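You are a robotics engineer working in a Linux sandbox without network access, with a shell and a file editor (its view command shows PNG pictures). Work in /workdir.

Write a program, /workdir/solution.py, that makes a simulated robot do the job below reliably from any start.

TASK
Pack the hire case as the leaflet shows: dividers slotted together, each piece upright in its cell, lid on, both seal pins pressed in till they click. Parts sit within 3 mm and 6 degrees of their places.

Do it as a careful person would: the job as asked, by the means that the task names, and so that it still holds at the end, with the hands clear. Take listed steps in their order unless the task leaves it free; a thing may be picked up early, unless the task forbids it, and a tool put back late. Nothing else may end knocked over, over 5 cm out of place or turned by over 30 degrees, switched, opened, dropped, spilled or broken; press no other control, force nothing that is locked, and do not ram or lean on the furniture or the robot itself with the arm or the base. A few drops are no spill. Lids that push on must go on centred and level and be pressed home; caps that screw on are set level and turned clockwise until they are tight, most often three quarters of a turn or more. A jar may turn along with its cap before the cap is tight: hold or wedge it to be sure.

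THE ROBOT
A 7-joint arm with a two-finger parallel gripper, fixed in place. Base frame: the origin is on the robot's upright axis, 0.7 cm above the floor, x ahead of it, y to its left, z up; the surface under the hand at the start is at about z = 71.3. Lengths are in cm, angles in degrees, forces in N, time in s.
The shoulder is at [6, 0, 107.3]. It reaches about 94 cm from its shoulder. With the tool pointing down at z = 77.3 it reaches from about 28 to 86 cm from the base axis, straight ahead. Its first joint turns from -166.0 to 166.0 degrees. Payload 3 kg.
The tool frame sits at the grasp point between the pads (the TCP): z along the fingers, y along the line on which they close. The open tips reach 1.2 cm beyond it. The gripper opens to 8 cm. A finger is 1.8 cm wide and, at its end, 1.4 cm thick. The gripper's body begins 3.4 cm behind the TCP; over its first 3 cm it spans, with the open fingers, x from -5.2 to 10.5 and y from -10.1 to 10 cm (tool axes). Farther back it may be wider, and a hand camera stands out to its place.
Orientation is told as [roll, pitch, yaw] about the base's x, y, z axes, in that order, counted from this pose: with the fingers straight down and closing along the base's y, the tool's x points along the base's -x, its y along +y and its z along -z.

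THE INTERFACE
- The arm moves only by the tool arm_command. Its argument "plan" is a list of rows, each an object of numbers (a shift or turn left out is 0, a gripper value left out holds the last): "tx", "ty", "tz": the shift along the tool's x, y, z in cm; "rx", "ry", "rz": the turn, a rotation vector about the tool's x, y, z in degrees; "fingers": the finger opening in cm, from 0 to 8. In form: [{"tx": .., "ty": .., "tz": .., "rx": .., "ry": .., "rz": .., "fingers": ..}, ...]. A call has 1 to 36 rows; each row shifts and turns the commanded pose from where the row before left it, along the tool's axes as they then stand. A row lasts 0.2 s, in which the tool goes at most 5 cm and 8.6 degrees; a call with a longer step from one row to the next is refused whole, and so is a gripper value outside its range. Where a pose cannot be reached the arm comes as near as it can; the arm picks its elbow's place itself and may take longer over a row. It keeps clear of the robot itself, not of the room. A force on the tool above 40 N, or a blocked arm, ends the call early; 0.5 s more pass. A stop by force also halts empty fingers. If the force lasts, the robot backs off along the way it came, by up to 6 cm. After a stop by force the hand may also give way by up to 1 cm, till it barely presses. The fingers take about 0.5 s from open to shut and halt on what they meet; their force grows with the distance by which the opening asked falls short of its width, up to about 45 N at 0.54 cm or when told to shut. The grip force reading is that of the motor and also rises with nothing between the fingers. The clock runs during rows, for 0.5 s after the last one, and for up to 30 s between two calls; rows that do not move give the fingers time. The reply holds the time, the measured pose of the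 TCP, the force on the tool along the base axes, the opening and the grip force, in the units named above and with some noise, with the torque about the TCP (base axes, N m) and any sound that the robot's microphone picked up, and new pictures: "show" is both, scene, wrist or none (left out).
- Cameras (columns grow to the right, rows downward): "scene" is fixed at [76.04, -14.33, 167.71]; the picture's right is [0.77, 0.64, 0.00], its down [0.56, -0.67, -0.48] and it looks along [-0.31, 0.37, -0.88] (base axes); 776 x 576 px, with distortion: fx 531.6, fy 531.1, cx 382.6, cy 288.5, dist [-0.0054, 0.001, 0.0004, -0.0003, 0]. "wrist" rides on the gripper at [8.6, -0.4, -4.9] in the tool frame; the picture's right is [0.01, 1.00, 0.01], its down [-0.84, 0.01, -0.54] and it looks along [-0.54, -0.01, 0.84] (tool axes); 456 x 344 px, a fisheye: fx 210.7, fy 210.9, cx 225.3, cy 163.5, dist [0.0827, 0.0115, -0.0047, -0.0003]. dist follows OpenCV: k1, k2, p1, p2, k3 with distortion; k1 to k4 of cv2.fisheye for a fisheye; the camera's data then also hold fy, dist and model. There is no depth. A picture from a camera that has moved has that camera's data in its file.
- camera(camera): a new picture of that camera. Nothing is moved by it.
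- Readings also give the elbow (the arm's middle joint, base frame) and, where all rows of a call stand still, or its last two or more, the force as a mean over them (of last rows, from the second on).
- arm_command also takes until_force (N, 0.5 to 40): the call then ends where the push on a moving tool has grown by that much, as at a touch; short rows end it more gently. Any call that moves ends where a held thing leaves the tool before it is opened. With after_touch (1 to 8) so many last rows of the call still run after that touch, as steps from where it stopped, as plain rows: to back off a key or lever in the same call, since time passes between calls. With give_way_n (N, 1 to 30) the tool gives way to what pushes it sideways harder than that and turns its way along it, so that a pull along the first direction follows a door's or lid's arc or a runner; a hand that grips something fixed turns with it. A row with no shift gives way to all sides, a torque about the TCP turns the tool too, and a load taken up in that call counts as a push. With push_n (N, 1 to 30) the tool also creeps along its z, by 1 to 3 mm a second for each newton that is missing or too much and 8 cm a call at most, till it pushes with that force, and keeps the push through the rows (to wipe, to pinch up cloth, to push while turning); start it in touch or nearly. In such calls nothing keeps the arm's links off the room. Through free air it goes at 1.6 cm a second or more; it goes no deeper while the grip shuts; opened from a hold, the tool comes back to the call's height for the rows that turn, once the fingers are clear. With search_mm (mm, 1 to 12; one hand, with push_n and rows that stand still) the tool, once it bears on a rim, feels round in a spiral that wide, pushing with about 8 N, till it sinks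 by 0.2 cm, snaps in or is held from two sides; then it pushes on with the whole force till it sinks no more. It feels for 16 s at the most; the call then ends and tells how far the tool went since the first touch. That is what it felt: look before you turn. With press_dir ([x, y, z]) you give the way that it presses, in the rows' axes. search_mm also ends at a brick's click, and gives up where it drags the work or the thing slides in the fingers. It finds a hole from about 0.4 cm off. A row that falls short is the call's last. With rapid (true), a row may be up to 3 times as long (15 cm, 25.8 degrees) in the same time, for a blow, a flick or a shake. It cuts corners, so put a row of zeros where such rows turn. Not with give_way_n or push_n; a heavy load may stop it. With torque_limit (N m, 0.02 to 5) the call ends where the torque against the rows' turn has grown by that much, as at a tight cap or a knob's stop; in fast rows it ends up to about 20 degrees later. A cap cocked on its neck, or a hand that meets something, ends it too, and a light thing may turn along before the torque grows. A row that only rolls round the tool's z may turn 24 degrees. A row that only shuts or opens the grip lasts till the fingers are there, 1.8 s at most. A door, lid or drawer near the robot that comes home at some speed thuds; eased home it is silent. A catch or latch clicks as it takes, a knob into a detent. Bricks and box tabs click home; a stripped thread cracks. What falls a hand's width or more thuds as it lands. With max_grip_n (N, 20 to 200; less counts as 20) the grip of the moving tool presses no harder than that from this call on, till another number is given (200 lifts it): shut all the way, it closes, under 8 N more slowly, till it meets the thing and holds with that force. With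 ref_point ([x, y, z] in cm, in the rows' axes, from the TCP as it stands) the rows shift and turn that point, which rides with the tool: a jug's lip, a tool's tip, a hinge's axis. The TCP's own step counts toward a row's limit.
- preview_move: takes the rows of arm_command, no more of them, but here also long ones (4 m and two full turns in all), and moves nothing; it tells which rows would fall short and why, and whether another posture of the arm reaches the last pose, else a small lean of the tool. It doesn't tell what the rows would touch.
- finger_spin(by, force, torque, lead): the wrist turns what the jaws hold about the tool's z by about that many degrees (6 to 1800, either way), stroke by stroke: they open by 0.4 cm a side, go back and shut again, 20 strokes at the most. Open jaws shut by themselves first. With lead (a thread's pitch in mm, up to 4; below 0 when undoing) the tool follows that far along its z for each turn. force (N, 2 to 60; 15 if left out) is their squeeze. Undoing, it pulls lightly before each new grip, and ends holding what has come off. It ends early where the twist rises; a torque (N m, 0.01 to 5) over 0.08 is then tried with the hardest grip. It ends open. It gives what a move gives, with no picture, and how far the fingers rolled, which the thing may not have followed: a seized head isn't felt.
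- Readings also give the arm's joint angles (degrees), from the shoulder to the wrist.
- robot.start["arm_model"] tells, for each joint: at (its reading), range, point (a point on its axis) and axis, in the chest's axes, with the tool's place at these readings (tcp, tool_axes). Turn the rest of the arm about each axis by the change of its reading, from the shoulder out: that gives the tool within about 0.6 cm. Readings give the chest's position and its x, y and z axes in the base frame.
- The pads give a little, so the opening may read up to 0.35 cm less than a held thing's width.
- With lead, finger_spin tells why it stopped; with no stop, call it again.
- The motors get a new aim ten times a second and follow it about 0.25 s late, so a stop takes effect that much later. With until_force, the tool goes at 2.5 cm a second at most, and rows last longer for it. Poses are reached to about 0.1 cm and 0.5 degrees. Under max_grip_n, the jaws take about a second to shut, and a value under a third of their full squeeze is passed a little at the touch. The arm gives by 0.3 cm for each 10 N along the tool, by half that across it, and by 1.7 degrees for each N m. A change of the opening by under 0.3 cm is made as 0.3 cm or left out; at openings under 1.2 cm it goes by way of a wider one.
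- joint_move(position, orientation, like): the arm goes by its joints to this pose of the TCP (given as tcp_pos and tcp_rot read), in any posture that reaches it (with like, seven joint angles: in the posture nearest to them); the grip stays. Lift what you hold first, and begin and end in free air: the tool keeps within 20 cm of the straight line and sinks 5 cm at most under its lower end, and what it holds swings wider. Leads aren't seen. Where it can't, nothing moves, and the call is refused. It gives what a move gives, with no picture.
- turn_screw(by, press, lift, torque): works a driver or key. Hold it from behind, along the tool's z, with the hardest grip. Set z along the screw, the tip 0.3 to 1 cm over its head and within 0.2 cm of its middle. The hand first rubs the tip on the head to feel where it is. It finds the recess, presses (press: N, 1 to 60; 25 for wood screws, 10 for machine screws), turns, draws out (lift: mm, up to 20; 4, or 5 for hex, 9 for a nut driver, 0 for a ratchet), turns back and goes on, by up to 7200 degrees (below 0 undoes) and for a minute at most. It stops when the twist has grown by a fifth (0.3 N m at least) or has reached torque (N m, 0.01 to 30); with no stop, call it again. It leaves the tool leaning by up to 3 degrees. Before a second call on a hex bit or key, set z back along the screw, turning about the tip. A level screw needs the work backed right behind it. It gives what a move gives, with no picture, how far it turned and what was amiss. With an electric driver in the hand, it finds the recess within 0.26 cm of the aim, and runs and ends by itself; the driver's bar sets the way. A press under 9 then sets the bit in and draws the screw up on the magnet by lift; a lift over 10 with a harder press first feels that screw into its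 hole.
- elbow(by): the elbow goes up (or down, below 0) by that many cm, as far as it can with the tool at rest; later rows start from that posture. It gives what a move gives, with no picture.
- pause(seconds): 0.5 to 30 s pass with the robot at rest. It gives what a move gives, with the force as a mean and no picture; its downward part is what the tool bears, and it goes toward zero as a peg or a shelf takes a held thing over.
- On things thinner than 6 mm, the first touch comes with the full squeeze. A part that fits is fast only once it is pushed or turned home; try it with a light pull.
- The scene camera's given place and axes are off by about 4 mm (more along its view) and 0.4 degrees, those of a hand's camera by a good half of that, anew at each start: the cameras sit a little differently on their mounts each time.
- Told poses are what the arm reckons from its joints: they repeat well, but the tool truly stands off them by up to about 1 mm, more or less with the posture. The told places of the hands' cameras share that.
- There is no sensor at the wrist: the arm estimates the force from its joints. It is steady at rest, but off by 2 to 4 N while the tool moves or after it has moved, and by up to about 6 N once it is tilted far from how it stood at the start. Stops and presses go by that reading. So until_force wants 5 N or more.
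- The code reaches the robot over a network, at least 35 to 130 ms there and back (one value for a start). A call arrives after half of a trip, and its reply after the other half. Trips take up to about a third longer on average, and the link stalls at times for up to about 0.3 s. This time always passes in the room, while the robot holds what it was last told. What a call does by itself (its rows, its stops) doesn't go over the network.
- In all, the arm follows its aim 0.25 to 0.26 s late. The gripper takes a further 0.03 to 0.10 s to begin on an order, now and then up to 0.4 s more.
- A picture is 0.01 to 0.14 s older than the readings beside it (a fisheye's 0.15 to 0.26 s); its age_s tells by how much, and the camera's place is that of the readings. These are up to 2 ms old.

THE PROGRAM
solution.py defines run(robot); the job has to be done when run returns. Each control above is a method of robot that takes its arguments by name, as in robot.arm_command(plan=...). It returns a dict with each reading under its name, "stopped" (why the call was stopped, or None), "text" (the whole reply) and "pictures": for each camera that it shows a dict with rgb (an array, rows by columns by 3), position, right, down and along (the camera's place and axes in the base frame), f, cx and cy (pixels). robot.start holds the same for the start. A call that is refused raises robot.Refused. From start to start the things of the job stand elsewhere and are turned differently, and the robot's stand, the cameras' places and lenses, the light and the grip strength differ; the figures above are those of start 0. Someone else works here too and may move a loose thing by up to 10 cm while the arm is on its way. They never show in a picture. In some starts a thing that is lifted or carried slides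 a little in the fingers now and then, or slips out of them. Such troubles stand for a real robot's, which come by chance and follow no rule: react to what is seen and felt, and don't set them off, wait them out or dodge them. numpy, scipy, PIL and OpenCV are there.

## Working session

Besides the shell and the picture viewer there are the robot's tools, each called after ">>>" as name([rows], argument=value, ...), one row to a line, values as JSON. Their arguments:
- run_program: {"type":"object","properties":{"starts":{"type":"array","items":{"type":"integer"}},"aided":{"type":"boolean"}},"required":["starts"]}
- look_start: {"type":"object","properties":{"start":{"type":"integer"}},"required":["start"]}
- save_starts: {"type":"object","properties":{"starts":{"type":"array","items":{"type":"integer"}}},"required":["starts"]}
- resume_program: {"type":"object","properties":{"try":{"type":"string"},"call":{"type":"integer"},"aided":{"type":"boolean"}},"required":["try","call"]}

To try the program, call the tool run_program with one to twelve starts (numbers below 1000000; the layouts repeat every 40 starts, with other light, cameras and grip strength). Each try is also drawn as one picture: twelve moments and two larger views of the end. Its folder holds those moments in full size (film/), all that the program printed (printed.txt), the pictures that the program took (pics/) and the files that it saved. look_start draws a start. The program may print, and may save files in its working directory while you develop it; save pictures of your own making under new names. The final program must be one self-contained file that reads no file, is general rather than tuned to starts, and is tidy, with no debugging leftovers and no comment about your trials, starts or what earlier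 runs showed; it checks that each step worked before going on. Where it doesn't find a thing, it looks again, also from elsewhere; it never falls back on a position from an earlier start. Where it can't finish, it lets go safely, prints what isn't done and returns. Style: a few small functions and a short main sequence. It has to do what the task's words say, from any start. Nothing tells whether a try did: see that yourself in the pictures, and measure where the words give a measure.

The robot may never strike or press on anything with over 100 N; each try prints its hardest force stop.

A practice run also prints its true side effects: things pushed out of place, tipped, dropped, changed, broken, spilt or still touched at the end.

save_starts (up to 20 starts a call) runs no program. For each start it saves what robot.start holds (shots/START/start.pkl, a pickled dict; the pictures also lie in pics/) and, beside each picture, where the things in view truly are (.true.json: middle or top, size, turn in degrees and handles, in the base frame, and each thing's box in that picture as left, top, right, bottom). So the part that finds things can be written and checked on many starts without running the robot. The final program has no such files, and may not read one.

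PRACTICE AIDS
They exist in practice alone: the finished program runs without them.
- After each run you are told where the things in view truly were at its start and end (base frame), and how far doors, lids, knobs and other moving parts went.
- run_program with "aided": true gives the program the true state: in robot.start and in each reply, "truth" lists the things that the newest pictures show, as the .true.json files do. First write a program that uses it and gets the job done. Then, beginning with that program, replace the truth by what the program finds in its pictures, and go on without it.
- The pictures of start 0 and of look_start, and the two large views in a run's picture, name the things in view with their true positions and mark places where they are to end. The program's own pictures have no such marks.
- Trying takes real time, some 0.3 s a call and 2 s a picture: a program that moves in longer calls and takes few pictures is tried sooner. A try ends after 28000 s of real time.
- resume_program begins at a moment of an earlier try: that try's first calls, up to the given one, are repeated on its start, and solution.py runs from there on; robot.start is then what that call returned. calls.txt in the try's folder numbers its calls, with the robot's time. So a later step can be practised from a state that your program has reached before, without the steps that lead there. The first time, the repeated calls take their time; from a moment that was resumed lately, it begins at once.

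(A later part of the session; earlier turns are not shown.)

```bash
cd /workdir && cat src/a_base.py src/a_fit.py
```

```text
"""Packs the hire case: dividers, twelve pieces, the lid and both seal pins.

Lengths are in cm and angles in degrees. The parts' sizes are nominal ones; they are
multiplied by a scale that is measured on the case.
"""
from contextlib import suppress
from dataclasses import dataclass, field, replace
from itertools import product

import cv2
import numpy as np
from scipy import ndimage
from scipy.optimize import least_squares
from scipy.spatial.transform import Rotation

X, Y, Z = np.eye(3)

# The robot.
DOWN = np.diag([-1.0, 1.0, -1.0])
SHOULDER = np.array([6.0, 0.0, 107.3])
WRIST_BEHIND, WRIST_ASIDE, WRIST_REACH = 20.7, 8.8, (21.5, 71.5)
YAW_RANGE = (-95.0, 185.0)      # in which the hand turns easily, against the arm's heading
TIP, FINGER_WIDTH, FINGER_THICKNESS = 1.2, 1.8, 1.4
ROUGH_WORK_HEIGHT = 72.0

# The parts. The case's frame lies on the mat under its middle, with x along the case.
MAT_SIZE, MAT_THICKNESS = np.array([84.8, 33.6]), 0.6
CELL, WALL, FLOOR = 6.0, 0.3, 0.4
RIM = np.array([12.15, 9.15, 4.4])
LEDGE = np.array([12.75, 9.75, 3.2])
LUG = np.array([15.8, 1.5, 3.2])
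HOLE_X, HOLE_RADIUS = 14.65, 0.4


class Trouble(Exception):
    """A step didn't work out."""


# ---------------------------------------------------------------- geometry

def unit(v):
    return v / np.maximum(np.linalg.norm(v, axis=-1, keepdims=True), 1e-9)


def norm(v):
    return np.linalg.norm(v, axis=-1)


def flat(v):
    return v * [1.0, 1.0, 0.0]


def turn(vector):
    """The matrix of a rotation vector."""
    return cv2.Rodrigues(np.radians(np.asarray(vector, float)))[0]


def turn_vector(matrix):
    return Rotation.from_matrix(matrix).as_rotvec(degrees=True)


def swing(a, b):
    """The shortest rotation vector that takes direction a to direction b."""
    axis = np.cross(a, b)
    return unit(axis) * np.degrees(np.arctan2(norm(axis), a @ b))


def heading(v):
    return np.degrees(np.arctan2(v[1], v[0]))


def towards(yaw):
    return turn(yaw * Z)[:, 0]


def wrap(angle, period=360.0):
    return (angle + period / 2) % period - period / 2


@dataclass
class Pose:
    """A place and axes; pose @ pose composes, pose(points) maps points out of the frame."""
    p: np.ndarray
    R: np.ndarray = field(default_factory=lambda: np.eye(3))

    def __call__(self, points):
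        return self.p + np.asarray(points) @ self.R.T

    def __matmul__(self, other):
        return Pose(self(other.p), self.R @ other.R)

    def local(self, points):
        return (points - self.p) @ self.R

    def inverse(self):
        return Pose(-self.p @ self.R, self.R.T)

    def shifted(self, by):
        return Pose(self.p + by, self.R)

    def nudged(self, step):
        """Shifted by step[:3] and turned by step[3:6], in its own axes."""
        return self @ Pose(np.asarray(step[:3], float), turn(step[3:6]))

    def step_to(self, other):
        """The step by which this pose is nudged to the other."""
        return np.r_[self.local(other.p), turn_vector(self.R.T @ other.R)]

    @property
    def yaw(self):
        return heading(self.R[:, 0])


def grid(xs, ys, z=0.0):
    """Points on a level plane, as rows (y) by columns (x) by 3."""
    x, y = np.meshgrid(xs, ys)
    return np.stack([x, y, np.full(x.shape, z)], -1)


# ---------------------------------------------------------------- pictures

def sample(image, pixels):
    """The image's values at pixels of any shape, interpolated."""
    spots = pixels.reshape(-1, 2).astype(np.float32)
    padded = np.pad(spots, ((0, -len(spots) % 512 or 512), (0, 0))).reshape(-1, 512, 2)
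    values = cv2.remap(image, padded, None, cv2.INTER_LINEAR, borderMode=cv2.BORDER_REPLICATE)
    values = values.reshape((-1,) + image.shape[2:])[:len(spots)]
    return values.reshape(pixels.shape[:-1] + image.shape[2:])


class View:
    """A picture with its camera. Colours are logarithms, so that light only adds to them."""

    def __init__(self, picture, mount=None, tool=None, opening=None):
        self.data, self.tool = picture, tool
        self.mount = np.zeros(6) if mount is None else mount
        axes = np.array([picture["right"], picture["down"], picture["along"]]).T
        self.told = Pose(np.array(picture["position"]), Rotation.from_matrix(axes).as_matrix())
        self.colour = cv2.GaussianBlur(np.log(picture["rgb"].astype(np.float32) + 12), (0, 0), 0.6)
        self.clear = self._clear_pixels(opening)

    @property
    def camera(self):
        return self.told.nudged(self.mount)

    def project(self, points):
        x, y, z = np.moveaxis(self.camera.local(points), -1, 0)
        data, k = self.data, self.data["dist"]
        r = np.hypot(x, y) + 1e-9
        if data["model"] == "fisheye":
            t = np.minimum(np.arctan2(r, z), 1.5)
            gain = t * np.polyval([k[3], k[2], k[1], k[0], 1], t * t) / r
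        else:
            t = np.minimum(r / np.maximum(z, 1e-3), 1.5)
            gain = t * np.polyval([k[4], k[1], k[0], 1], t * t) / r
        return np.stack([data["f"] * gain * x + data["cx"], data["fy"] * gain * y + data["cy"]], -1)

    def shows(self, pixels):
        return sample(self.clear, pixels) > 0.99

    def blot(self, mask, points):
        """Zeroes the mask where the convex hull of the points appears."""
        hull = cv2.convexHull(np.round(self.project(points)).astype(np.int32))
        cv2.fillConvexPoly(mask, hull, 0)

    def _clear_pixels(self, opening):
        """1 where the picture shows the room: not its border, its black corners or the hand."""
        dark = cv2.blur(self.data["rgb"].max(2), (5, 5)) < 12
        patches = ndimage.label(dark)[0]
        corners = patches[[0, 0, -1, -1], [0, -1, 0, -1]]
        mask = np.float32(~(dark & np.isin(patches, corners)))
        if self.tool is not None:
            for solid in hand_solids(opening):
                self.blot(mask, self.tool(solid))
        return cv2.erode(mask, np.ones((9, 9)), borderValue=0)


def box_corners(xs, ys, zs):
    return np.array(list(product(xs, ys, zs)), float)


def hand_solids(opening):
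    """Convex pieces of the fingers and of the palm, in the tool's frame."""
    solids = [box_corners((-2.4, 2.4), (y, y + 2), (-3.4, -7)) for y in range(-10, 10, 2)]
    for side in (-1, 1):
        inner = opening / 2 - 0.1
        tip = box_corners((-1, 1), side * (inner + np.array([0, 1.7])), (TIP, -0.9))
        root = box_corners((-1.2, 1.2), side * (inner + np.array([0, 2.9])), (-2.4, -3.8))
        solids += [tip, np.vstack([tip[1::2], root])]
    return solids


# ---------------------------------------------------------------- the arm

def hand(yaw, pitch=0.0):
    """The tool's axes with the camera facing yaw; pitch raises the camera's side."""
    return turn(yaw * Z) @ turn(pitch * Y) @ DOWN


def outward(point):
    return heading(point - SHOULDER)


def polar(pose):
    """A tool pose as heading, radius, height, the hand's own yaw and its lean."""
    azimuth = outward(pose.p)
    axes = turn(-azimuth * Z) @ pose.R
    lean = swing(-Z, axes[:, 2])
    middle = np.mean(YAW_RANGE)
    yaw = wrap(heading(-(turn(-lean) @ axes)[:, 0]) - middle) + middle
    return np.array([azimuth, norm(flat(pose.p - SHOULDER)), pose.p[2], yaw, *lean[:2]])


def from_polar(values):
    azimuth, radius, height, yaw, *lean = values
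    return Pose(flat(SHOULDER) + radius * towards(azimuth) + height * Z,
                turn(azimuth * Z) @ turn([*lean, 0]) @ hand(yaw))


def stretch(pose):
    """The distance from the shoulder to the wrist."""
    along = pose.R[:, 2]
    behind = pose.p - WRIST_BEHIND * along - SHOULDER
    return norm(behind - WRIST_ASIDE * unit(behind - (behind @ along) * along))


def strain(pose):
    """How awkward a pose is for the arm: 0 in the middle of its ranges, infinite beyond them."""
    yaw, length = polar(pose)[3], stretch(pose)
    if not WRIST_REACH[0] < length < WRIST_REACH[1]:
        return np.inf
    return max(YAW_RANGE[0] - yaw, yaw - YAW_RANGE[1], 0) / 10 + abs(yaw - np.mean(YAW_RANGE)) / 400


def within_reach(pose):
    """The pose, moved towards or away from the robot as far as the arm's length asks."""
    out = towards(outward(pose.p))
    for _ in range(60):
        excess = stretch(pose) - np.clip(stretch(pose), *WRIST_REACH)
        if abs(excess) < 0.01:
            break
        pose = pose.shifted(-excess * out)
    return pose


def straight(start, end, step):
    """Poses along a straight line, one for each row."""
    spin = turn_vector(start.R.T @ end.R)
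    count = int(max(norm(end.p - start.p) / step, norm(spin) / min(8.0, 8 * step))) + 1
    return [Pose(start.p + t * (end.p - start.p), start.R @ turn(t * spin))
            for t in np.arange(1, count + 1) / count]


def sweep(start, end):
    """Poses on an arc round the robot, on which the last joint stays in its range."""
    a, b = polar(start), polar(end)
    change = b - a
    way = norm([np.radians(change[0]) * max(a[1], b[1]), change[1], change[2]])
    spin = abs(change[0] + change[3]) + norm(change[4:])
    count = int(max(way / 4.4, spin / 7.8)) + 1
    knots = [within_reach(from_polar(a + change * i / count)) for i in range(1, count)]
    return [pose for p, q in zip([start] + knots, knots + [end]) for pose in straight(p, q, 4.9)]


def rows_through(poses):
    names = ("tx", "ty", "tz", "rx", "ry", "rz")
    return [dict(zip(names, a.step_to(b).tolist())) for a, b in zip(poses, poses[1:])]


def squeeze(width):
    """The opening to ask for in order to hold a thing of this width."""
    return max(0.4 * width - 0.1, 0.03)


class Arm:
    """Moves the tool by absolute poses and keeps the latest readings."""

    def __init__(self, robot):
        self.robot = robot
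        self.mount = np.zeros(6)        # correction of the hand camera's told pose
        self._read(robot.start)
        self.aim = self.pose
        self.eye = self.pose.local(np.array(robot.start["pictures"]["wrist"]["position"]))

    def _read(self, reply):
        self.reply, self.opening = reply, reply["width"]
        turned = Rotation.from_euler("xyz", reply["tcp_rot"], degrees=True).as_matrix()
        self.pose = Pose(np.array(reply["tcp_pos"], float), turned @ DOWN)

    def _command(self, name, **arguments):
        try:
            self._read(getattr(self.robot, name)(**arguments))
        except self.robot.Refused as refusal:
            raise Trouble(str(refusal)) from refusal

    def view(self):
        return View(self.reply["pictures"]["wrist"], self.mount, self.pose, self.opening)

    def follow(self, poses, fingers=None, show="none", until_force=None):
        """Runs through the poses. Returns False where a touch, as asked for, ended that early."""
        guard = {"until_force": until_force} if until_force else {}
        for first in range(0, len(poses), 36):
            start, part = self.aim, poses[first:first + 36]
            rows = rows_through([start] + part)
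            if fingers is not None:
                rows[0]["fingers"] = float(np.clip(fingers, 0, 8))
            self._command("arm_command", plan=rows, show="none" if poses[first + 36:] else show, **guard)
            self.aim = part[-1]
            if "as much as was asked" in (self.reply["stopped"] or ""):
                way = unit(self.aim.p - start.p)
                nearest = min([start] + part, key=lambda pose: norm(pose.step_to(self.pose)))
                self.aim = nearest.shifted((self.pose.p - nearest.p) @ way * way)
                return False
            self._check_stop()
        return True

    def trim(self):
        """Draws the reckoned aim towards the measured pose; for an arm at rest in free air."""
        error = self.aim.step_to(self.pose)
        self.aim = self.aim.nudged(error if norm(error[:3]) > 0.3 or norm(error[3:]) > 1 else 0.3 * error)

    def grip(self, *openings):
        """Moves the fingers through the openings, one for each row."""
        rows = [{"fingers": float(min(opening, 8))} for opening in openings + openings[-1:] * 2]
        self._command("arm_command", plan=rows)
        self._check_stop()

    def close_on(self, width):
        """Comes up to a thing of this width before squeezing it, so that the pads don't strike it."""
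        near = width + 0.05
        squeezes = np.arange(near, max(squeeze(width) + 0.3, near - 1), -0.32)
        self.grip(*np.arange(near, self.opening - 0.3, 0.6)[::-1], near, *squeezes, squeeze(width))

    def _check_stop(self):
        if self.reply["stopped"] or "out of reach" in self.reply["text"]:
            self.aim = self.pose
            raise Trouble(self.reply["stopped"] or "a pose is out of reach")

    def feel(self, pose, force=7, step=0.5):
        """Goes slowly towards the pose. Returns whether it got there without meeting anything."""
        return self.follow(straight(self.aim, pose, step), until_force=force)

    def shift(self, by, step=0.7):
        self.follow(straight(self.aim, self.aim.shifted(by), step))

    def sink(self, depth, force=6, step=0.2):
        """Goes down until it meets something, by the depth at most. Returns whether it did."""
        return not self.feel(self.aim.shifted(-depth * Z), force, step)

    def is_wound_up(self):
        return abs(self.reply["joint angles"][2]) > 80

    def unwind(self):
        """Takes the posture with the elbow over the arm's line again; the hand needs room for it."""
        angles = Rotation.from_matrix(self.aim.R @ DOWN).as_euler("xyz", degrees=True)
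        self._command("joint_move", position=self.aim.p.tolist(), orientation=angles.tolist(),
                      like=[float(outward(self.aim.p)), 0, 0, 110, 0, 70, 0])
        self.aim = self.pose

    def route(self, pose, height):
        """Poses that lead up to the height, across and down to the pose."""
        if norm(flat(pose.p - self.aim.p)) < 1.5 and norm(turn_vector(self.aim.R.T @ pose.R)) < 5:
            return straight(self.aim, pose, 2.5)
        up = within_reach(self.aim.shifted(max(height - self.aim.p[2], 0) * Z))
        over = within_reach(pose.shifted(max(height - pose.p[2], 0) * Z))
        return straight(self.aim, up, 2.5) + sweep(up, over) + straight(over, pose, 2.0)

    def can_follow(self, poses):
        knots = poses[::-(len(poses) // 36 + 1)][::-1]
        return "would fall short" not in self.robot.preview_move(plan=rows_through([self.aim] + knots))

    def vantages(self, target, distance, yaw, slant):
        """Poses whose camera looks down on the target, those nearest to the yaw and slant first."""
        for extra, aside, ahead in product((0, 8, -8, 16, -16, 24, 32, 40), (0, 30, -30), (28, 38, 18)):
            facing = outward(target) + yaw + aside
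            ray = turn(facing * Z) @ turn(-(slant + extra) * Y) @ -Z
            axes = hand(facing, ahead - slant - extra)
            yield Pose(target - distance * ray - axes @ self.eye, axes)


# ---------------------------------------------------------------- fitting models to pictures
# An edge is a pair of close points, directed so that the thing lies to its left.

GREEN = np.array([-0.4, 1.0, -0.6], np.float32)
RED = np.array([1.0, -1.0, 0.0], np.float32)
BLUE = np.array([-0.5, -0.5, 1.0], np.float32)
ORANGE = np.array([1.0, -0.5, -0.5], np.float32)
LIGHT = np.full(3, 1 / 3, np.float32)
TAN = LIGHT / 2 + ORANGE


def more(colour):
    """The contrast of a thing that has more of this colour than what is beside it."""
    return lambda steps, zoom: steps @ colour


def differs(steps, zoom):
    """The contrast of a thing of any colour."""
    return norm(steps) / np.sqrt(3)


def stripe(colour, width):
    """The contrast of a narrow face whose middle runs along the edge."""
    def contrast(steps, zoom):
        rise, half = steps @ colour, round(2 * np.clip(width * zoom, 2, 8))
        return np.sqrt(np.roll(rise, half, 1).clip(0) * np.roll(-rise, -half, 1).clip(0))
    return contrast


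def edges_along(corners, spacing):
    """Edges at even distances along a chain of points."""
    corners = np.asarray(corners, float)
    way = np.r_[0, np.cumsum(norm(np.diff(corners, axis=0)))]
    count = max(round(way[-1] / spacing), 1)
    at = (np.arange(count)[:, None] + [0.5, 0.52]) * way[-1] / count
    return np.stack([np.interp(at, way, column) for column in corners.T], -1)


def ring(radius, z=0.0, count=36):
    angles = np.linspace(0, 2 * np.pi, count + 1)
    return np.c_[radius * np.cos(angles), radius * np.sin(angles), np.full(count + 1, z)]


def rectangle(x, y, z):
    return np.array([[x, -y, z], [x, y, z], [-x, y, z], [-x, -y, z], [x, -y, z]])


def both_ends(edges):
    return np.vstack([edges, edges * [-1, -1, 1]])


def silhouette(view, pose, solids, spacing):
    """The edges round the picture of a thing that is made of convex solids."""
    hulls = [solid[cv2.convexHull(np.float32(view.project(pose(solid))), None, True, False)[:, 0]]
             for solid in solids]
    parts = [unhidden(view, pose, edges_along(np.vstack([hull, hull[:1]]), spacing),
                      [pose(other) for other in hulls if other is not hull]) for hull in hulls]
    return np.vstack(parts)


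def unhidden(view, pose, edges, solids):
    """Those of a thing's edges that the solids don't cover."""
    mask = np.ones_like(view.clear)
    for solid in solids:
        view.blot(mask, solid)
    return edges[sample(mask, view.project(pose(edges[:, 0]))) > 0.99]


def edge_pixels(view, edges):
    """Where edges appear, and their normals towards the thing."""
    ends = view.project(edges)
    along = unit(ends[..., 1, :] - ends[..., 0, :])
    return ends[..., 0, :], along[..., ::-1] * [1, -1]


def find_edges(view, edges, contrast, span):
    """The best step in colour within span pixels of each edge: pixels, normals and strengths."""
    pixels, normals = edge_pixels(view, edges)
    offsets = np.arange(-span - 5, span + 5.1, 0.25)
    line = pixels[:, None] + offsets[:, None] * normals[:, None]
    aside = normals[:, None, ::-1] * [1, -1]
    colours = np.mean([sample(view.colour, line + k * aside) for k in (-1, 0, 1)], 0)
    zoom = view.data["f"] * np.sum(1 / norm(edges[:, 0] - view.told.p)) / max(len(edges), 1)
    steps = contrast(ndimage.gaussian_filter1d(colours[:, 6:] - colours[:, :-6], 1.0, axis=1), zoom)
    before, here, after, offsets = steps[:, 16:-18], steps[:, 17:-17], steps[:, 18:-16], offsets[20:-20]
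    peaks = np.where((here >= before) & (here > after), np.maximum(here, 0), 0)
    best = np.arange(len(edges)), np.argmax(np.sqrt(peaks) / (1 + (offsets / span) ** 2), 1)
    bend = np.minimum(before - 2 * here + after, -1e-9)
    found = offsets[best[1]] + np.clip((before - after) / bend, -1, 1)[best] / 8
    return pixels + found[:, None] * normals, normals, peaks[best]


@dataclass
class Fit:
    pose: Pose
    growth: float       # the thing's size against the model's
    support: float      # the share of the edges in view that are where the model has them


def refine(views, pose, model, doubt, spans=(5, 3, 2)):
    """Moves a model until its edges meet those in the pictures.

    model(view, pose) lists (edges, contrast). doubt tells how unsure the start is: three shifts
    and three turns in the thing's axes, then, if wanted, its growth and the hand camera's mount.
    """
    doubt = np.pad(np.array(doubt, float), (0, 13 - len(doubt)))
    spread = np.diag(doubt)[:, doubt > 0]
    mount, first_mount = views[0].mount, views[0].mount.copy()

    def apply(free):
        values = spread @ free
        mount[:] = first_mount + values[7:]
        return pose.nudged(values), 1 + values[6]

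    def misses(free):
        placed, growth = apply(free)
        return np.concatenate([np.sum((view.project(placed(points * growth)) - pixels) * normals, 1)
                               for view, points, pixels, normals in matches])

    def cost(free):
        miss = misses(free) / (0.25 * span)
        return np.r_[np.sign(miss) * np.sqrt(np.log1p(miss ** 2)), free]

    free = np.zeros(spread.shape[1])
    for span in spans:
        (placed, growth), matches, in_view = apply(free), [], 0
        for view in views:
            parts, slack = [], np.clip(20 / norm(view.camera.p - placed.p), 1, 2)
            for edges, contrast in model(view, placed):
                edges = edges[view.shows(view.project(placed(edges[:, 0] * growth)))]
                pixels, normals, strength = find_edges(view, placed(edges * growth), contrast, slack * span)
                parts.append([values[strength > 0.03] for values in (edges[:, 0], pixels, normals / slack)])
                in_view += len(edges)
            matches.append((view, *map(np.vstack, zip(*parts))))
        free = least_squares(cost, free, method="lm", ftol=1e-3).x
    return Fit(*apply(free), np.sum(np.abs(misses(free)) < 0.9) / max(in_view, 12))


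def best_fit(views, guesses, model, doubt, spans):
    return max((refine(views, guess, model, doubt, spans) for guess in guesses), key=lambda fit: fit.support)
```

```bash
cd /workdir && cat src/b_case.py src/c_cups.py src/d_parts.py
```

```text
# ---------------------------------------------------------------- finding the mat and the case


def plan_view(views, points, feature):
    """A feature of the colours at the points, averaged over the views that show them."""
    total, weight = 0.0, 0.0
    for view in views:
        pixels = view.project(points)
        shown = view.shows(pixels)
        if shown.any():
            values = feature(sample(cv2.blur(view.colour, (3, 3)), pixels), shown)
            total, weight = total + values * shown, weight + shown
    return np.float32(total / np.maximum(weight, 1) + np.zeros(points.shape[:-1]))


def greenness(colours, shown):
    """1 on the mat and -1 on the grey things around it."""
    green = colours @ GREEN
    grey, full = np.percentile(green[shown], [40, 96])
    return np.clip(4 * (green - grey) / max(full - grey, 0.05) - 2, -1, 1)


def match_shape(image, points, shape, reach, yaws):
    """Slides and turns the weights shape(x, y) over a plan view: the best score and pose."""
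    step = norm(points[0, 1] - points[0, 0])
    offsets = np.arange(-int(reach / step), int(reach / step) + 1) * step
    best = (-np.inf, None)
    for yaw in yaws:
        x, y, _ = np.moveaxis(grid(offsets, offsets) @ turn(yaw * Z), -1, 0)
        weights = np.float32(shape(x, y))
        scores = cv2.filter2D(image, -1, weights / np.abs(weights).sum(), borderType=cv2.BORDER_CONSTANT)
        at = np.unravel_index(scores.argmax(), scores.shape)
        if scores[at] > best[0]:
            best = (scores[at], Pose(points[at], turn(yaw * Z)))
    return best


def outside(x, y, half):
    """How far points lie outside a rectangle round the origin; below 0 within it."""
    dx, dy = np.abs(x) - half[0], np.abs(y) - half[1]
    return np.hypot(np.maximum(dx, 0), np.maximum(dy, 0)) + np.minimum(np.maximum(dx, dy), 0)


def facing_away(pose):
    """The pose or its half turn, whichever has its y pointing away from the robot."""
    return pose if pose.R[:, 1] @ (pose.p - SHOULDER) > 0 else pose.nudged([0, 0, 0, 0, 0, 180])


def spot_mat(views, height):
    """The rough pose of the green mat, or None."""
    def shape(x, y):
        out = outside(x, y, MAT_SIZE / 2)
        return np.where(out < 0, 0.3 + 0.7 * (out > -5), -1.0 * (out < 6))

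    points = grid(np.arange(-35, 115.0), np.arange(-85, 110.0), height)
    score, pose = match_shape(plan_view(views, points, greenness), points, shape, 54, range(0, 180, 3))
    return facing_away(pose) if score > 0.15 else None


def spot_case(views, near):
    """The rough pose of the case, which stands out from the mat, within 15 cm of a pose."""
    def shape(x, y):
        out = np.minimum(outside(x, y, LEDGE), outside(x, y, LUG))
        return np.where(out < 0, -0.4 - 0.6 * (out > -2.5), 1.0 * (out < 2.5))

    points = near.p + grid(*[np.arange(-30, 30, 0.4)] * 2, LEDGE[2])
    image = plan_view(views, points, greenness)
    pose = match_shape(image, points, shape, 20, near.yaw + np.arange(-40, 40, 1.5))[1]
    return pose.shifted(-LEDGE[2] * Z)


def lug_edges(height):
    x, y, _ = LUG
    return both_ends(edges_along([[x - 2.4, -y, height], [x, -y, height], [x, y, height], [x - 2.4, y, height]], 0.4))


def hole_edges(radius, height):
    return both_ends(edges_along(ring(radius, height) + HOLE_X * X, 0.16))


def case_model(scale):
    rim = edges_along(rectangle(*RIM - [WALL / 2, WALL / 2, 0]), 0.7)
    lugs, holes = lug_edges(LUG[2]), hole_edges(HOLE_RADIUS, LUG[2])

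    def model(view, pose):
        body = [pose(scale * rectangle(*RIM))]
        return [(scale * rim, stripe(LIGHT, WALL)),
                (unhidden(view, pose, scale * lugs, body), more(LIGHT + BLUE / 2)),
                (unhidden(view, pose, scale * holes, body), more(-LIGHT))]
    return model


def fit_mat(views, pose, scale):
    edges = edges_along(rectangle(*scale * MAT_SIZE / 2, 0), 1.5)
    return refine(views, pose, lambda *_: [(edges, more(GREEN))], (4, 2, 0, 0, 0, 3), (30, 15, 6, 3)).pose


LEAFLET_SIZE, LEAFLET_SLOPE = (42.0, 31.0), 58.0


def find_leaflet(views, mat):
    """The sloping plane behind the mat on which the print is the same in all pictures."""
    marks = [np.tanh(3 * cv2.morphologyEx(view.colour @ LIGHT, cv2.MORPH_BLACKHAT, np.ones((9, 9)))) for view in views]
    prints = [cv2.GaussianBlur(mark, (0, 0), 2) - cv2.GaussianBlur(mark, (0, 0), 7) for mark in marks]
    xs = np.arange(-45, 45.0)

    def agreement(y, yaw):
        plane = mat.nudged([0, y, -MAT_THICKNESS, 0, 0, yaw]).nudged([0, 0, 0, LEAFLET_SLOPE, 0, 0])
        pixels = [view.project(plane(grid(xs, np.arange(5, 31.0)))) for view in views]
        values = np.array([sample(ink, at) * view.shows(at) for view, ink, at in zip(views, prints, pixels)])
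        alike = np.mean(values.sum(0) ** 2 - np.sum(values ** 2, 0), 0)
        alike = ndimage.uniform_filter1d(alike, int(LEAFLET_SIZE[0]), mode="constant")
        return alike.max(), y, yaw, plane.nudged([xs[alike.argmax()], 0, 0, 0, 0, 0])

    _, y, yaw, _ = max(agreement(y, yaw) for y in np.arange(17, 42, 1.2) for yaw in range(-32, 33, 4))
    return max(agreement(y + dy, yaw + by) for dy in (-1, -0.5, 0, 0.5, 1) for by in (-3, -1.5, 0, 1.5, 3))[-1]


# ---------------------------------------------------------------- finding the pieces

@dataclass(frozen=True, eq=False)
class Kind:
    name: str
    height: float
    base: float         # radius at the foot
    colour: np.ndarray


VOTIVE = Kind("votive glass", 5.8, 2.1, ORANGE)
SHOT = Kind("shot glass", 6.0, 2.0, -LIGHT)
POT = Kind("sauce pot", 5.6, 1.95, BLUE)
CUP_RADIUS = 2.32


@dataclass(eq=False)
class Cup:
    kind: Kind
    pose: Pose          # at the middle of its foot, with z towards its mouth
    support: float = 1.0


def cup_solid(kind, scale):
    return scale * np.vstack([ring(kind.base, 0.15), ring(CUP_RADIUS - 0.05, kind.height - 0.1)])


def wall_edges(eye, kind, scale, count):
    """The bounds of a cup's wall as seen from eyes in its frame, and which are on its outline."""
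    low, high = cup_solid(kind, scale)[[0, -1]]
    slope = (high - low)[0] / (high - low)[2]
    facing = np.arctan2(eye[..., 1:2], eye[..., :1])
    grazing = np.arccos(np.clip((low[0] + slope * eye[..., 2:]) / (norm(eye[..., :2])[..., None] + 1e-6), 0, 1))
    around = np.linspace(-np.pi, np.pi, count, endpoint=False) + 0 * facing
    near = np.where(np.abs(around) < grazing, 1.0, -1.0)
    up = np.linspace(0.1, 0.9, count // 3) + 0 * facing
    one = np.ones_like(up)
    angle = facing + np.concatenate([around, around, grazing * one, -grazing * one], -1)
    share = np.concatenate([0 * near, 1 + 0 * near, up, up], -1)
    by_angle = np.concatenate([near, -near, 0 * one, 0 * one], -1)
    by_share = np.concatenate([0 * near, 0 * near, one, -one], -1)
    angle, share = (np.stack([a, a + 0.01 * b], -1) for a, b in ((angle, by_angle), (share, by_share)))
    radius, _, z = np.moveaxis(low + share[..., None] * (high - low), -1, 0)
    outline = np.concatenate([near > 0, near < 0, grazing * one > 0, grazing * one > 0], -1)
    return np.stack([radius * np.cos(angle), radius * np.sin(angle), z], -1), outline, by_share == 0


def cup_model(kind, scale):
    """Clear glass darkens what lies behind its wall; the others show an outline and a bright rim."""
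    rim = scale * edges_along(ring(CUP_RADIUS - 0.17, kind.height - 0.06), 0.3)

    def model(view, pose):
        eye = pose.local(view.camera.p)
        edges, outline, level = wall_edges(eye, kind, scale, 30)
        if kind is SHOT:
            return [(edges[outline | level], more(kind.colour))]
        from_above = eye[2] > scale * kind.height + 1
        return [(edges[outline], more(kind.colour))] + [(rim, stripe(LIGHT, 0.3))] * int(from_above)
    return model


def mouth_model(kind, scale):
    """A packed cup as seen from straight above."""
    rings = [(2.32, LIGHT + BLUE)] if kind is SHOT else [(2.4, kind.colour + LIGHT / 2), (2.0, -LIGHT)]
    parts = [(scale * edges_along(ring(radius, kind.height - 0.06), 0.3), more(colour)) for radius, colour in rings]
    return lambda view, pose: parts


def cup_scores(views, feet, scale):
    """For each kind, how well the pictures fit an upright cup at each of the points."""
    total, weight = np.zeros((3, len(feet))), np.full(len(feet), 0.3)
    for view in views:
        eye = view.camera.p - feet
        near = (norm(eye[:, :2]) < np.minimum(1.1 * eye[:, 2], 27)) & view.shows(view.project(feet + 3 * Z))
        edges, outline, level = wall_edges(eye[near], VOTIVE, scale, 12)
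        pixels, normals = edge_pixels(view, edges + feet[near, None, None])
        trust = 25 / norm(eye[near])
        across = 2.2 * trust[:, None, None] * normals
        colour = cv2.GaussianBlur(view.colour, (0, 0), 0.9)
        steps = sample(colour, pixels + across) - sample(colour, pixels - across)
        shown = view.shows(pixels) * trust[:, None] ** 2
        for row, (kind, used, full) in enumerate(((VOTIVE, outline, 0.3), (POT, outline, 0.2), (SHOT, outline | level, 0.08))):
            total[row, near] += np.sum(np.tanh(steps @ kind.colour / full) * shown * used, 1) / used.sum(1)
        weight[near] += shown.mean(1)
    return total / weight


def lean(pose):
    return norm(swing(Z, pose.R[:, 2]))


def past_mat(point, mat, scale):
    return outside(*mat.local(point).T[:2], scale * MAT_SIZE / 2)


def on_ground(point, mat, scale):
    """The point on the mat or the table below this one."""
    return flat(point) + (mat.p[2] - MAT_THICKNESS * (past_mat(point, mat, scale) > 0)) * Z


def nearest_views(views, point, count):
    showing = [view for view in views if view.shows(view.project(point))] or views
    return sorted(showing, key=lambda view: norm(view.camera.p - point))[:count]


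def fit_cup(views, kind, pose, mat, scale):
    """A standing cup is on the mat or on the table, or it leans on the mat's edge."""
    views, model = nearest_views(views, pose([0, 0, 3]), 4), cup_model(kind, scale)
    fit = refine(views, pose, model, (0.6, 0.6, 0.3, 7, 7), (6, 4, 3, 2))
    if lean(fit.pose) < 5 or not -0.8 < past_mat(fit.pose.p, mat, scale) < 2.6:
        foot = on_ground(fit.pose([0, 0, 4]), mat, scale)
        fit = refine(views, Pose(foot), model, (0.3, 0.3), (3, 2))
    return Cup(kind, fit.pose, fit.support)


def apart(cup, point):
    return norm(flat(cup.pose([0, 0, 3]) - point))


def find_cups(views, feet, mat, scale):
    """The standing cups over a grid of points, the plainest first."""
    scores = cup_scores(views, feet.reshape(-1, 3), scale).reshape((3,) + feet.shape[:2])
    found = []
    for kind, score, least in zip((VOTIVE, POT, SHOT), scores, (0.3, 0.3, 0.14)):
        peaks = (score == ndimage.maximum_filter(score, 7)) & (score > least)
        for value, foot in sorted(zip(score[peaks], feet[peaks]), key=lambda pair: -pair[0])[:100]:
            if all(apart(cup, foot) > 3.6 for cup in found if cup.support > 0.45):
                found.append(fit_cup(views, kind, Pose(foot), mat, scale))
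                found[-1].support = 0.6 * found[-1].support + 0.4 * value
    cups = []
    for cup in sorted(found, key=lambda cup: -cup.support):
        if cup.support > 0.28 and all(apart(other, cup.pose([0, 0, 3])) > 3.8 for other in cups):
            cups.append(cup)
    return cups


# ---------------------------------------------------------------- finding dividers, lid and pins

LONG, SHORT, DIVIDER_HEIGHT = 23.4, 17.4, 3.85
LID = np.array([12.62, 9.6, 3.75])
HANDLE = np.array([2.55, 0.6, 5.95])
TAB_THICKNESS, TAB_HOLE_RADIUS = 0.6, 0.5
HOLDER_RADIUS, HOLDER_HEIGHT = 0.88, 2.45
HEAD_RADIUS, HEAD_HEIGHT, SHANK_RADIUS, SHANK_LENGTH = 1.03, 1.55, 0.39, 2.3


@dataclass(eq=False)
class Divider:
    length: float
    pose: Pose          # at the middle of its lower edge, with x along it
    support: float = 1.0


def divider_model(length, scale):
    x, z = scale * length / 2, scale * DIVIDER_HEIGHT
    top = edges_along([[-x, 0, z], [x, 0, z]], 0.5)
    ends = both_ends(edges_along([[x, -0.06, z], [x, 0.06, z]], 0.04))
    return lambda view, pose: [(top, stripe(TAN, WALL)), (ends, more(TAN))]


def divider_solid(length, scale):
    return scale * box_corners((-length / 2, length / 2), (-WALL / 2, WALL / 2), (0, DIVIDER_HEIGHT))


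def face_points(length, scale, count=89):
    """Points spread evenly over a divider's face."""
    share = (np.arange(count) + 0.5) / count
    return scale * np.c_[length * (share - 0.5), 0 * share, DIVIDER_HEIGHT * (share * count * 0.618 % 1)]


def brownness(view):
    """1 where the picture shows the dividers' board, -1 where it shows something else, 0 where it can't tell."""
    warmth = np.log(np.exp(view.colour) - 6) @ np.float32([1, -0.8, -0.2])
    warmth -= np.percentile(warmth[view.clear > 0], 60)
    return np.clip((warmth - 0.18) / 0.08, -1, 1) * (warmth < 0.9) * view.clear


def find_dividers(views, area, scale):
    """The dividers that stand on the mat within about 20 cm of a pose."""
    browns = [brownness(view) + 2 * (view.clear == 0) for view in views]

    def board(points):
        return np.min([sample(brown, view.project(points)) for view, brown in zip(views, browns)], 0) % 2.0

    def is_board(points):
        least = np.min([sample(brown, view.project(points)) for view, brown in zip(views, browns)], 0)
        return (least > 0) & (least < 1.5)

    tops = area(grid(np.arange(-26, 24, 0.1), np.arange(-17, 17, 0.1), scale * DIVIDER_HEIGHT - 0.15))
    tops = tops[is_board(tops)]
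    dividers = []
    for _ in range(8):
        line = best_line(tops, area)
        x, y, _ = line.local(tops).T
        run = np.sort(x[np.abs(y) < 0.2])
        run = max(np.split(run, np.nonzero(np.diff(run) > 1.3)[0] + 1), key=len)
        tops = tops[np.abs(y) > 0.5]
        if len(run) > 80 and np.ptp(run) > 0.7 * SHORT:
            length = min((LONG, SHORT), key=lambda size: abs(scale * size - np.ptp(run)))
            pose = line.nudged([(run[0] + run[-1]) / 2, 0, 0, 0, 0, 0])
            fit = refine(views, pose, divider_model(length, scale), (1, 0.2, 0, 0, 0, 1), (4, 2))
            dividers.append(Divider(length, fit.pose, fit.support))
            dividers[-1].face = is_board(fit.pose(face_points(length, scale))).mean()
            dividers[-1].over = is_board(fit.pose(face_points(length, scale) * [1, 1, 0] + (scale * DIVIDER_HEIGHT + 0.6) * Z)).mean()
    return dividers


def unexplained(view, dividers, scale):
    """The brownness of a picture without the board that belongs to the known dividers."""
    brown, mask = brownness(view), np.ones_like(view.clear)
    for divider in dividers:
        for x in (np.arange(8) - 3.5) * divider.length / 8:
            view.blot(mask, divider.pose(divider_solid(divider.length / 8, scale) + scale * x * X))
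    return np.minimum(brown, cv2.erode(mask, np.ones((7, 7))))


def spot_stray(views, area, known, length, scale):
    """Roughly where a divider lies that isn't one of the known ones."""
    def shape(x, y):
        out = outside(x, y, (scale * length / 2, 1.5))
        return np.where(out < 0, 1.0, -0.2 * (out < 2))

    points = area(grid(*[np.arange(-30, 30, 0.4)] * 2, DIVIDER_HEIGHT / 2))
    image = np.mean([sample(unexplained(view, known, scale).clip(0), view.project(points)) for view in views], 0)
    pose = match_shape(image, area.local(points), shape, 16, range(0, 180, 3))[1]
    return area @ pose


def fit_stray(views, middle, known, length, scale):
    """The divider, in any attitude, that covers the most unexplained board and the least else."""
    browns = [cv2.blur(unexplained(view, known, scale), (3, 3)) for view in views]
    down = -scale * DIVIDER_HEIGHT / 2 * Z
    face = face_points(length, scale) + down

    def attitudes(steps):
        return middle(steps[:, :3]), middle.R @ Rotation.from_euler("xyz", steps[:, 3:], degrees=True).as_matrix()

    def cover(steps):
        places, axes = attitudes(steps)
        points, total = places[:, None] + face @ axes.mT, 0
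        for view, brown in zip(views, browns):
            rays = (points - view.camera.p) @ axes
            areas = np.abs(rays) @ [0, DIVIDER_HEIGHT, 2 * WALL] / norm(rays) ** 3
            total = total + np.sum(areas * sample(brown, view.project(points)), 1)
        return total

    random, spread = np.random.default_rng(0), np.array([1.5, 1.5, 1.5, 60, 2, 3])
    steps = spread * random.normal(size=(1500, 6))
    for share in np.geomspace(0.4, 0.02, 14):
        best = steps[np.argsort(-cover(steps))[:20]]
        steps = np.vstack([best, np.repeat(best, 12, 0) + share * spread * random.normal(size=(240, 6))])
    pose = Pose(*(values[0] for values in attitudes(steps)))
    ways = [pose.nudged([0, 0, 0, roll, 0, 0]) @ Pose(down) for roll in (0, 180)]
    pose = max(ways, key=lambda way: slot_contrast(views, way, length, scale))
    seen = np.array([sample(brown, view.project(pose(face - down))) for view, brown in zip(views, browns)])
    return Divider(length, pose, np.sum(seen > 0.3) / max(np.sum(np.abs(seen) > 0.3), len(face)))


def slot_contrast(views, pose, length, scale):
    """How plainly the slots show: in a long divider's upper half, or in a short one's lower half."""
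    xs, zs = ((-CELL, 0, CELL), np.arange(2.5, 3.6, 0.2)) if length == LONG else ((-3, 3), np.arange(0.3, 1.4, 0.2))
    points = pose(scale * grid(np.add.outer(xs, np.arange(-0.9, 1, 0.1)).ravel(), zs)[..., [0, 2, 1]])
    strips = [sample(view.colour, view.project(points)).reshape(len(zs), len(xs), -1, 3) for view in views]
    return np.sum(np.std(np.median(strips, 1), 2))


def best_line(points, area):
    """The level line with the most points on it, as a pose."""
    bins = np.arange(-30, 30, 0.1)
    frames = [area.nudged([0, 0, 0, 0, 0, yaw]) for yaw in np.arange(-90, 90, 0.5)]
    votes = np.array([np.histogram(frame.local(points)[:, 1], len(bins), (-30.05, 29.95))[0] for frame in frames])
    row, column = np.unravel_index(ndimage.gaussian_filter1d(votes * 1.0, 1).argmax(), votes.shape)
    return frames[row].nudged([0, bins[column], 0, 0, 0, 0])


def lid_model(scale):
    top = scale * edges_along(rectangle(*LID), 1.0)
    tabs = scale * np.vstack([lug_edges(TAB_THICKNESS), hole_edges(TAB_HOLE_RADIUS, TAB_THICKNESS)[:, ::-1]])
    handle = scale * np.vstack([rectangle(*HANDLE), rectangle(*HANDLE[:2], LID[2] + 0.1)])

    def model(view, pose):
        return [(top, differs), (silhouette(view, pose, [handle], 0.35), differs),
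                (unhidden(view, pose, tabs, [pose(scale * rectangle(*LID))]), more(LIGHT + BLUE))]
    return model


def edginess(views, points):
    """A plan view of the edges that the pictures agree on."""
    def feature(colours, shown):
        smooth = cv2.GaussianBlur(colours, (0, 0), 0.8)
        return np.tanh(norm(np.hypot(*np.gradient(smooth, axis=(0, 1)))) / 0.06)
    return plan_view(views, points, feature)


def find_lid(views, area, scale):
    """The lid within about 15 cm of a pose: a plain rectangle with the handle in its middle."""
    def shape(x, y):
        out, handle = outside(x, y, scale * LID), outside(x, y, scale * HANDLE)
        return np.select([handle < 0.3, handle < 1, out < -0.6, out < 0.3], [3.0, 0.0, -0.25, 1.0])

    points = area.p + grid(*[np.arange(-26, 26, 0.25)] * 2, scale * LID[2])
    pose = match_shape(edginess(views, points), points, shape, 17, np.arange(0, 180, 2))[1]
    return refine(views, pose.shifted(-scale * LID[2] * Z), lid_model(scale), (0.5, 0.5, 0.2, 1, 1, 2), (6, 4, 2, 2))


def pin_solids(scale):
    """The pin's frame lies under its head, with z away from its tip."""
    head = [ring(HEAD_RADIUS), ring(HEAD_RADIUS, HEAD_HEIGHT - 0.24), ring(HEAD_RADIUS - 0.24, HEAD_HEIGHT)]
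    shank = [ring(SHANK_RADIUS), ring(SHANK_RADIUS, 0.28 - SHANK_LENGTH), ring(0.2, -SHANK_LENGTH)]
    return [scale * np.vstack(head), scale * np.vstack(shank)]


def pin_model(scale):
    return lambda view, pose: [(silhouette(view, pose, pin_solids(scale), 0.2), more(RED))]


def head_model(scale):
    return lambda view, pose: [(silhouette(view, pose, pin_solids(scale)[:1], 0.2), more(RED))]


def lying(point, yaw):
    """The pose of a round thing on its side: z towards the yaw, x up."""
    return Pose(point, turn(yaw * Z) @ np.array([Z, -Y, X]).T)


def red_spots(views, points):
    """The points of a level grid at which the pictures agree on something red, reddest first."""
    def redness(colours, shown):
        return np.clip(colours @ RED - np.median(colours[shown] @ RED) - 0.15, 0, 0.6)

    image = cv2.GaussianBlur(plan_view(views, points, redness), (0, 0), 1.2)
    peaks = (image == ndimage.maximum_filter(image, 7)) & (image > 0.15)
    return points[peaks][np.argsort(-image[peaks])]


def fit_pin(views, head, mat, scale):
    """The best fit of a lying pin with its head near the point. On the mat's edge it may slope."""
    uneven = abs(past_mat(head, mat, scale)) < 3
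    head = on_ground(head, mat, scale) + scale * Z
    guesses = [lying(head - 0.6 * towards(yaw), yaw) for yaw in range(0, 360, 30)]
    return best_fit(views, guesses, pin_model(scale), (0.15, 0.6, 0.6, 20, 10 * uneven), (6, 4, 2))


def find_holders(views, mat, scale):
    """The feet of the two white tubes that stand on the mat."""
    def shape(x, y):
        r = np.hypot(x, y) / HOLDER_RADIUS
        return np.select([r < 0.5, r < 1, r < 1.25], [-1.0, 1.0, -0.9])

    points = mat(grid(np.arange(-20, 20, 0.1), np.arange(-17, -6, 0.1), scale * HOLDER_HEIGHT))
    image, feet = plan_view(views, points, lambda colours, shown: colours @ LIGHT), []
    image -= np.median(image)
    for _ in range(2):
        top = match_shape(image, points, shape, 1.2, [0])[1].p
        image[norm(points - top) < 1.5] = 0
        feet.append(top - scale * HOLDER_HEIGHT * Z)
    return feet
```

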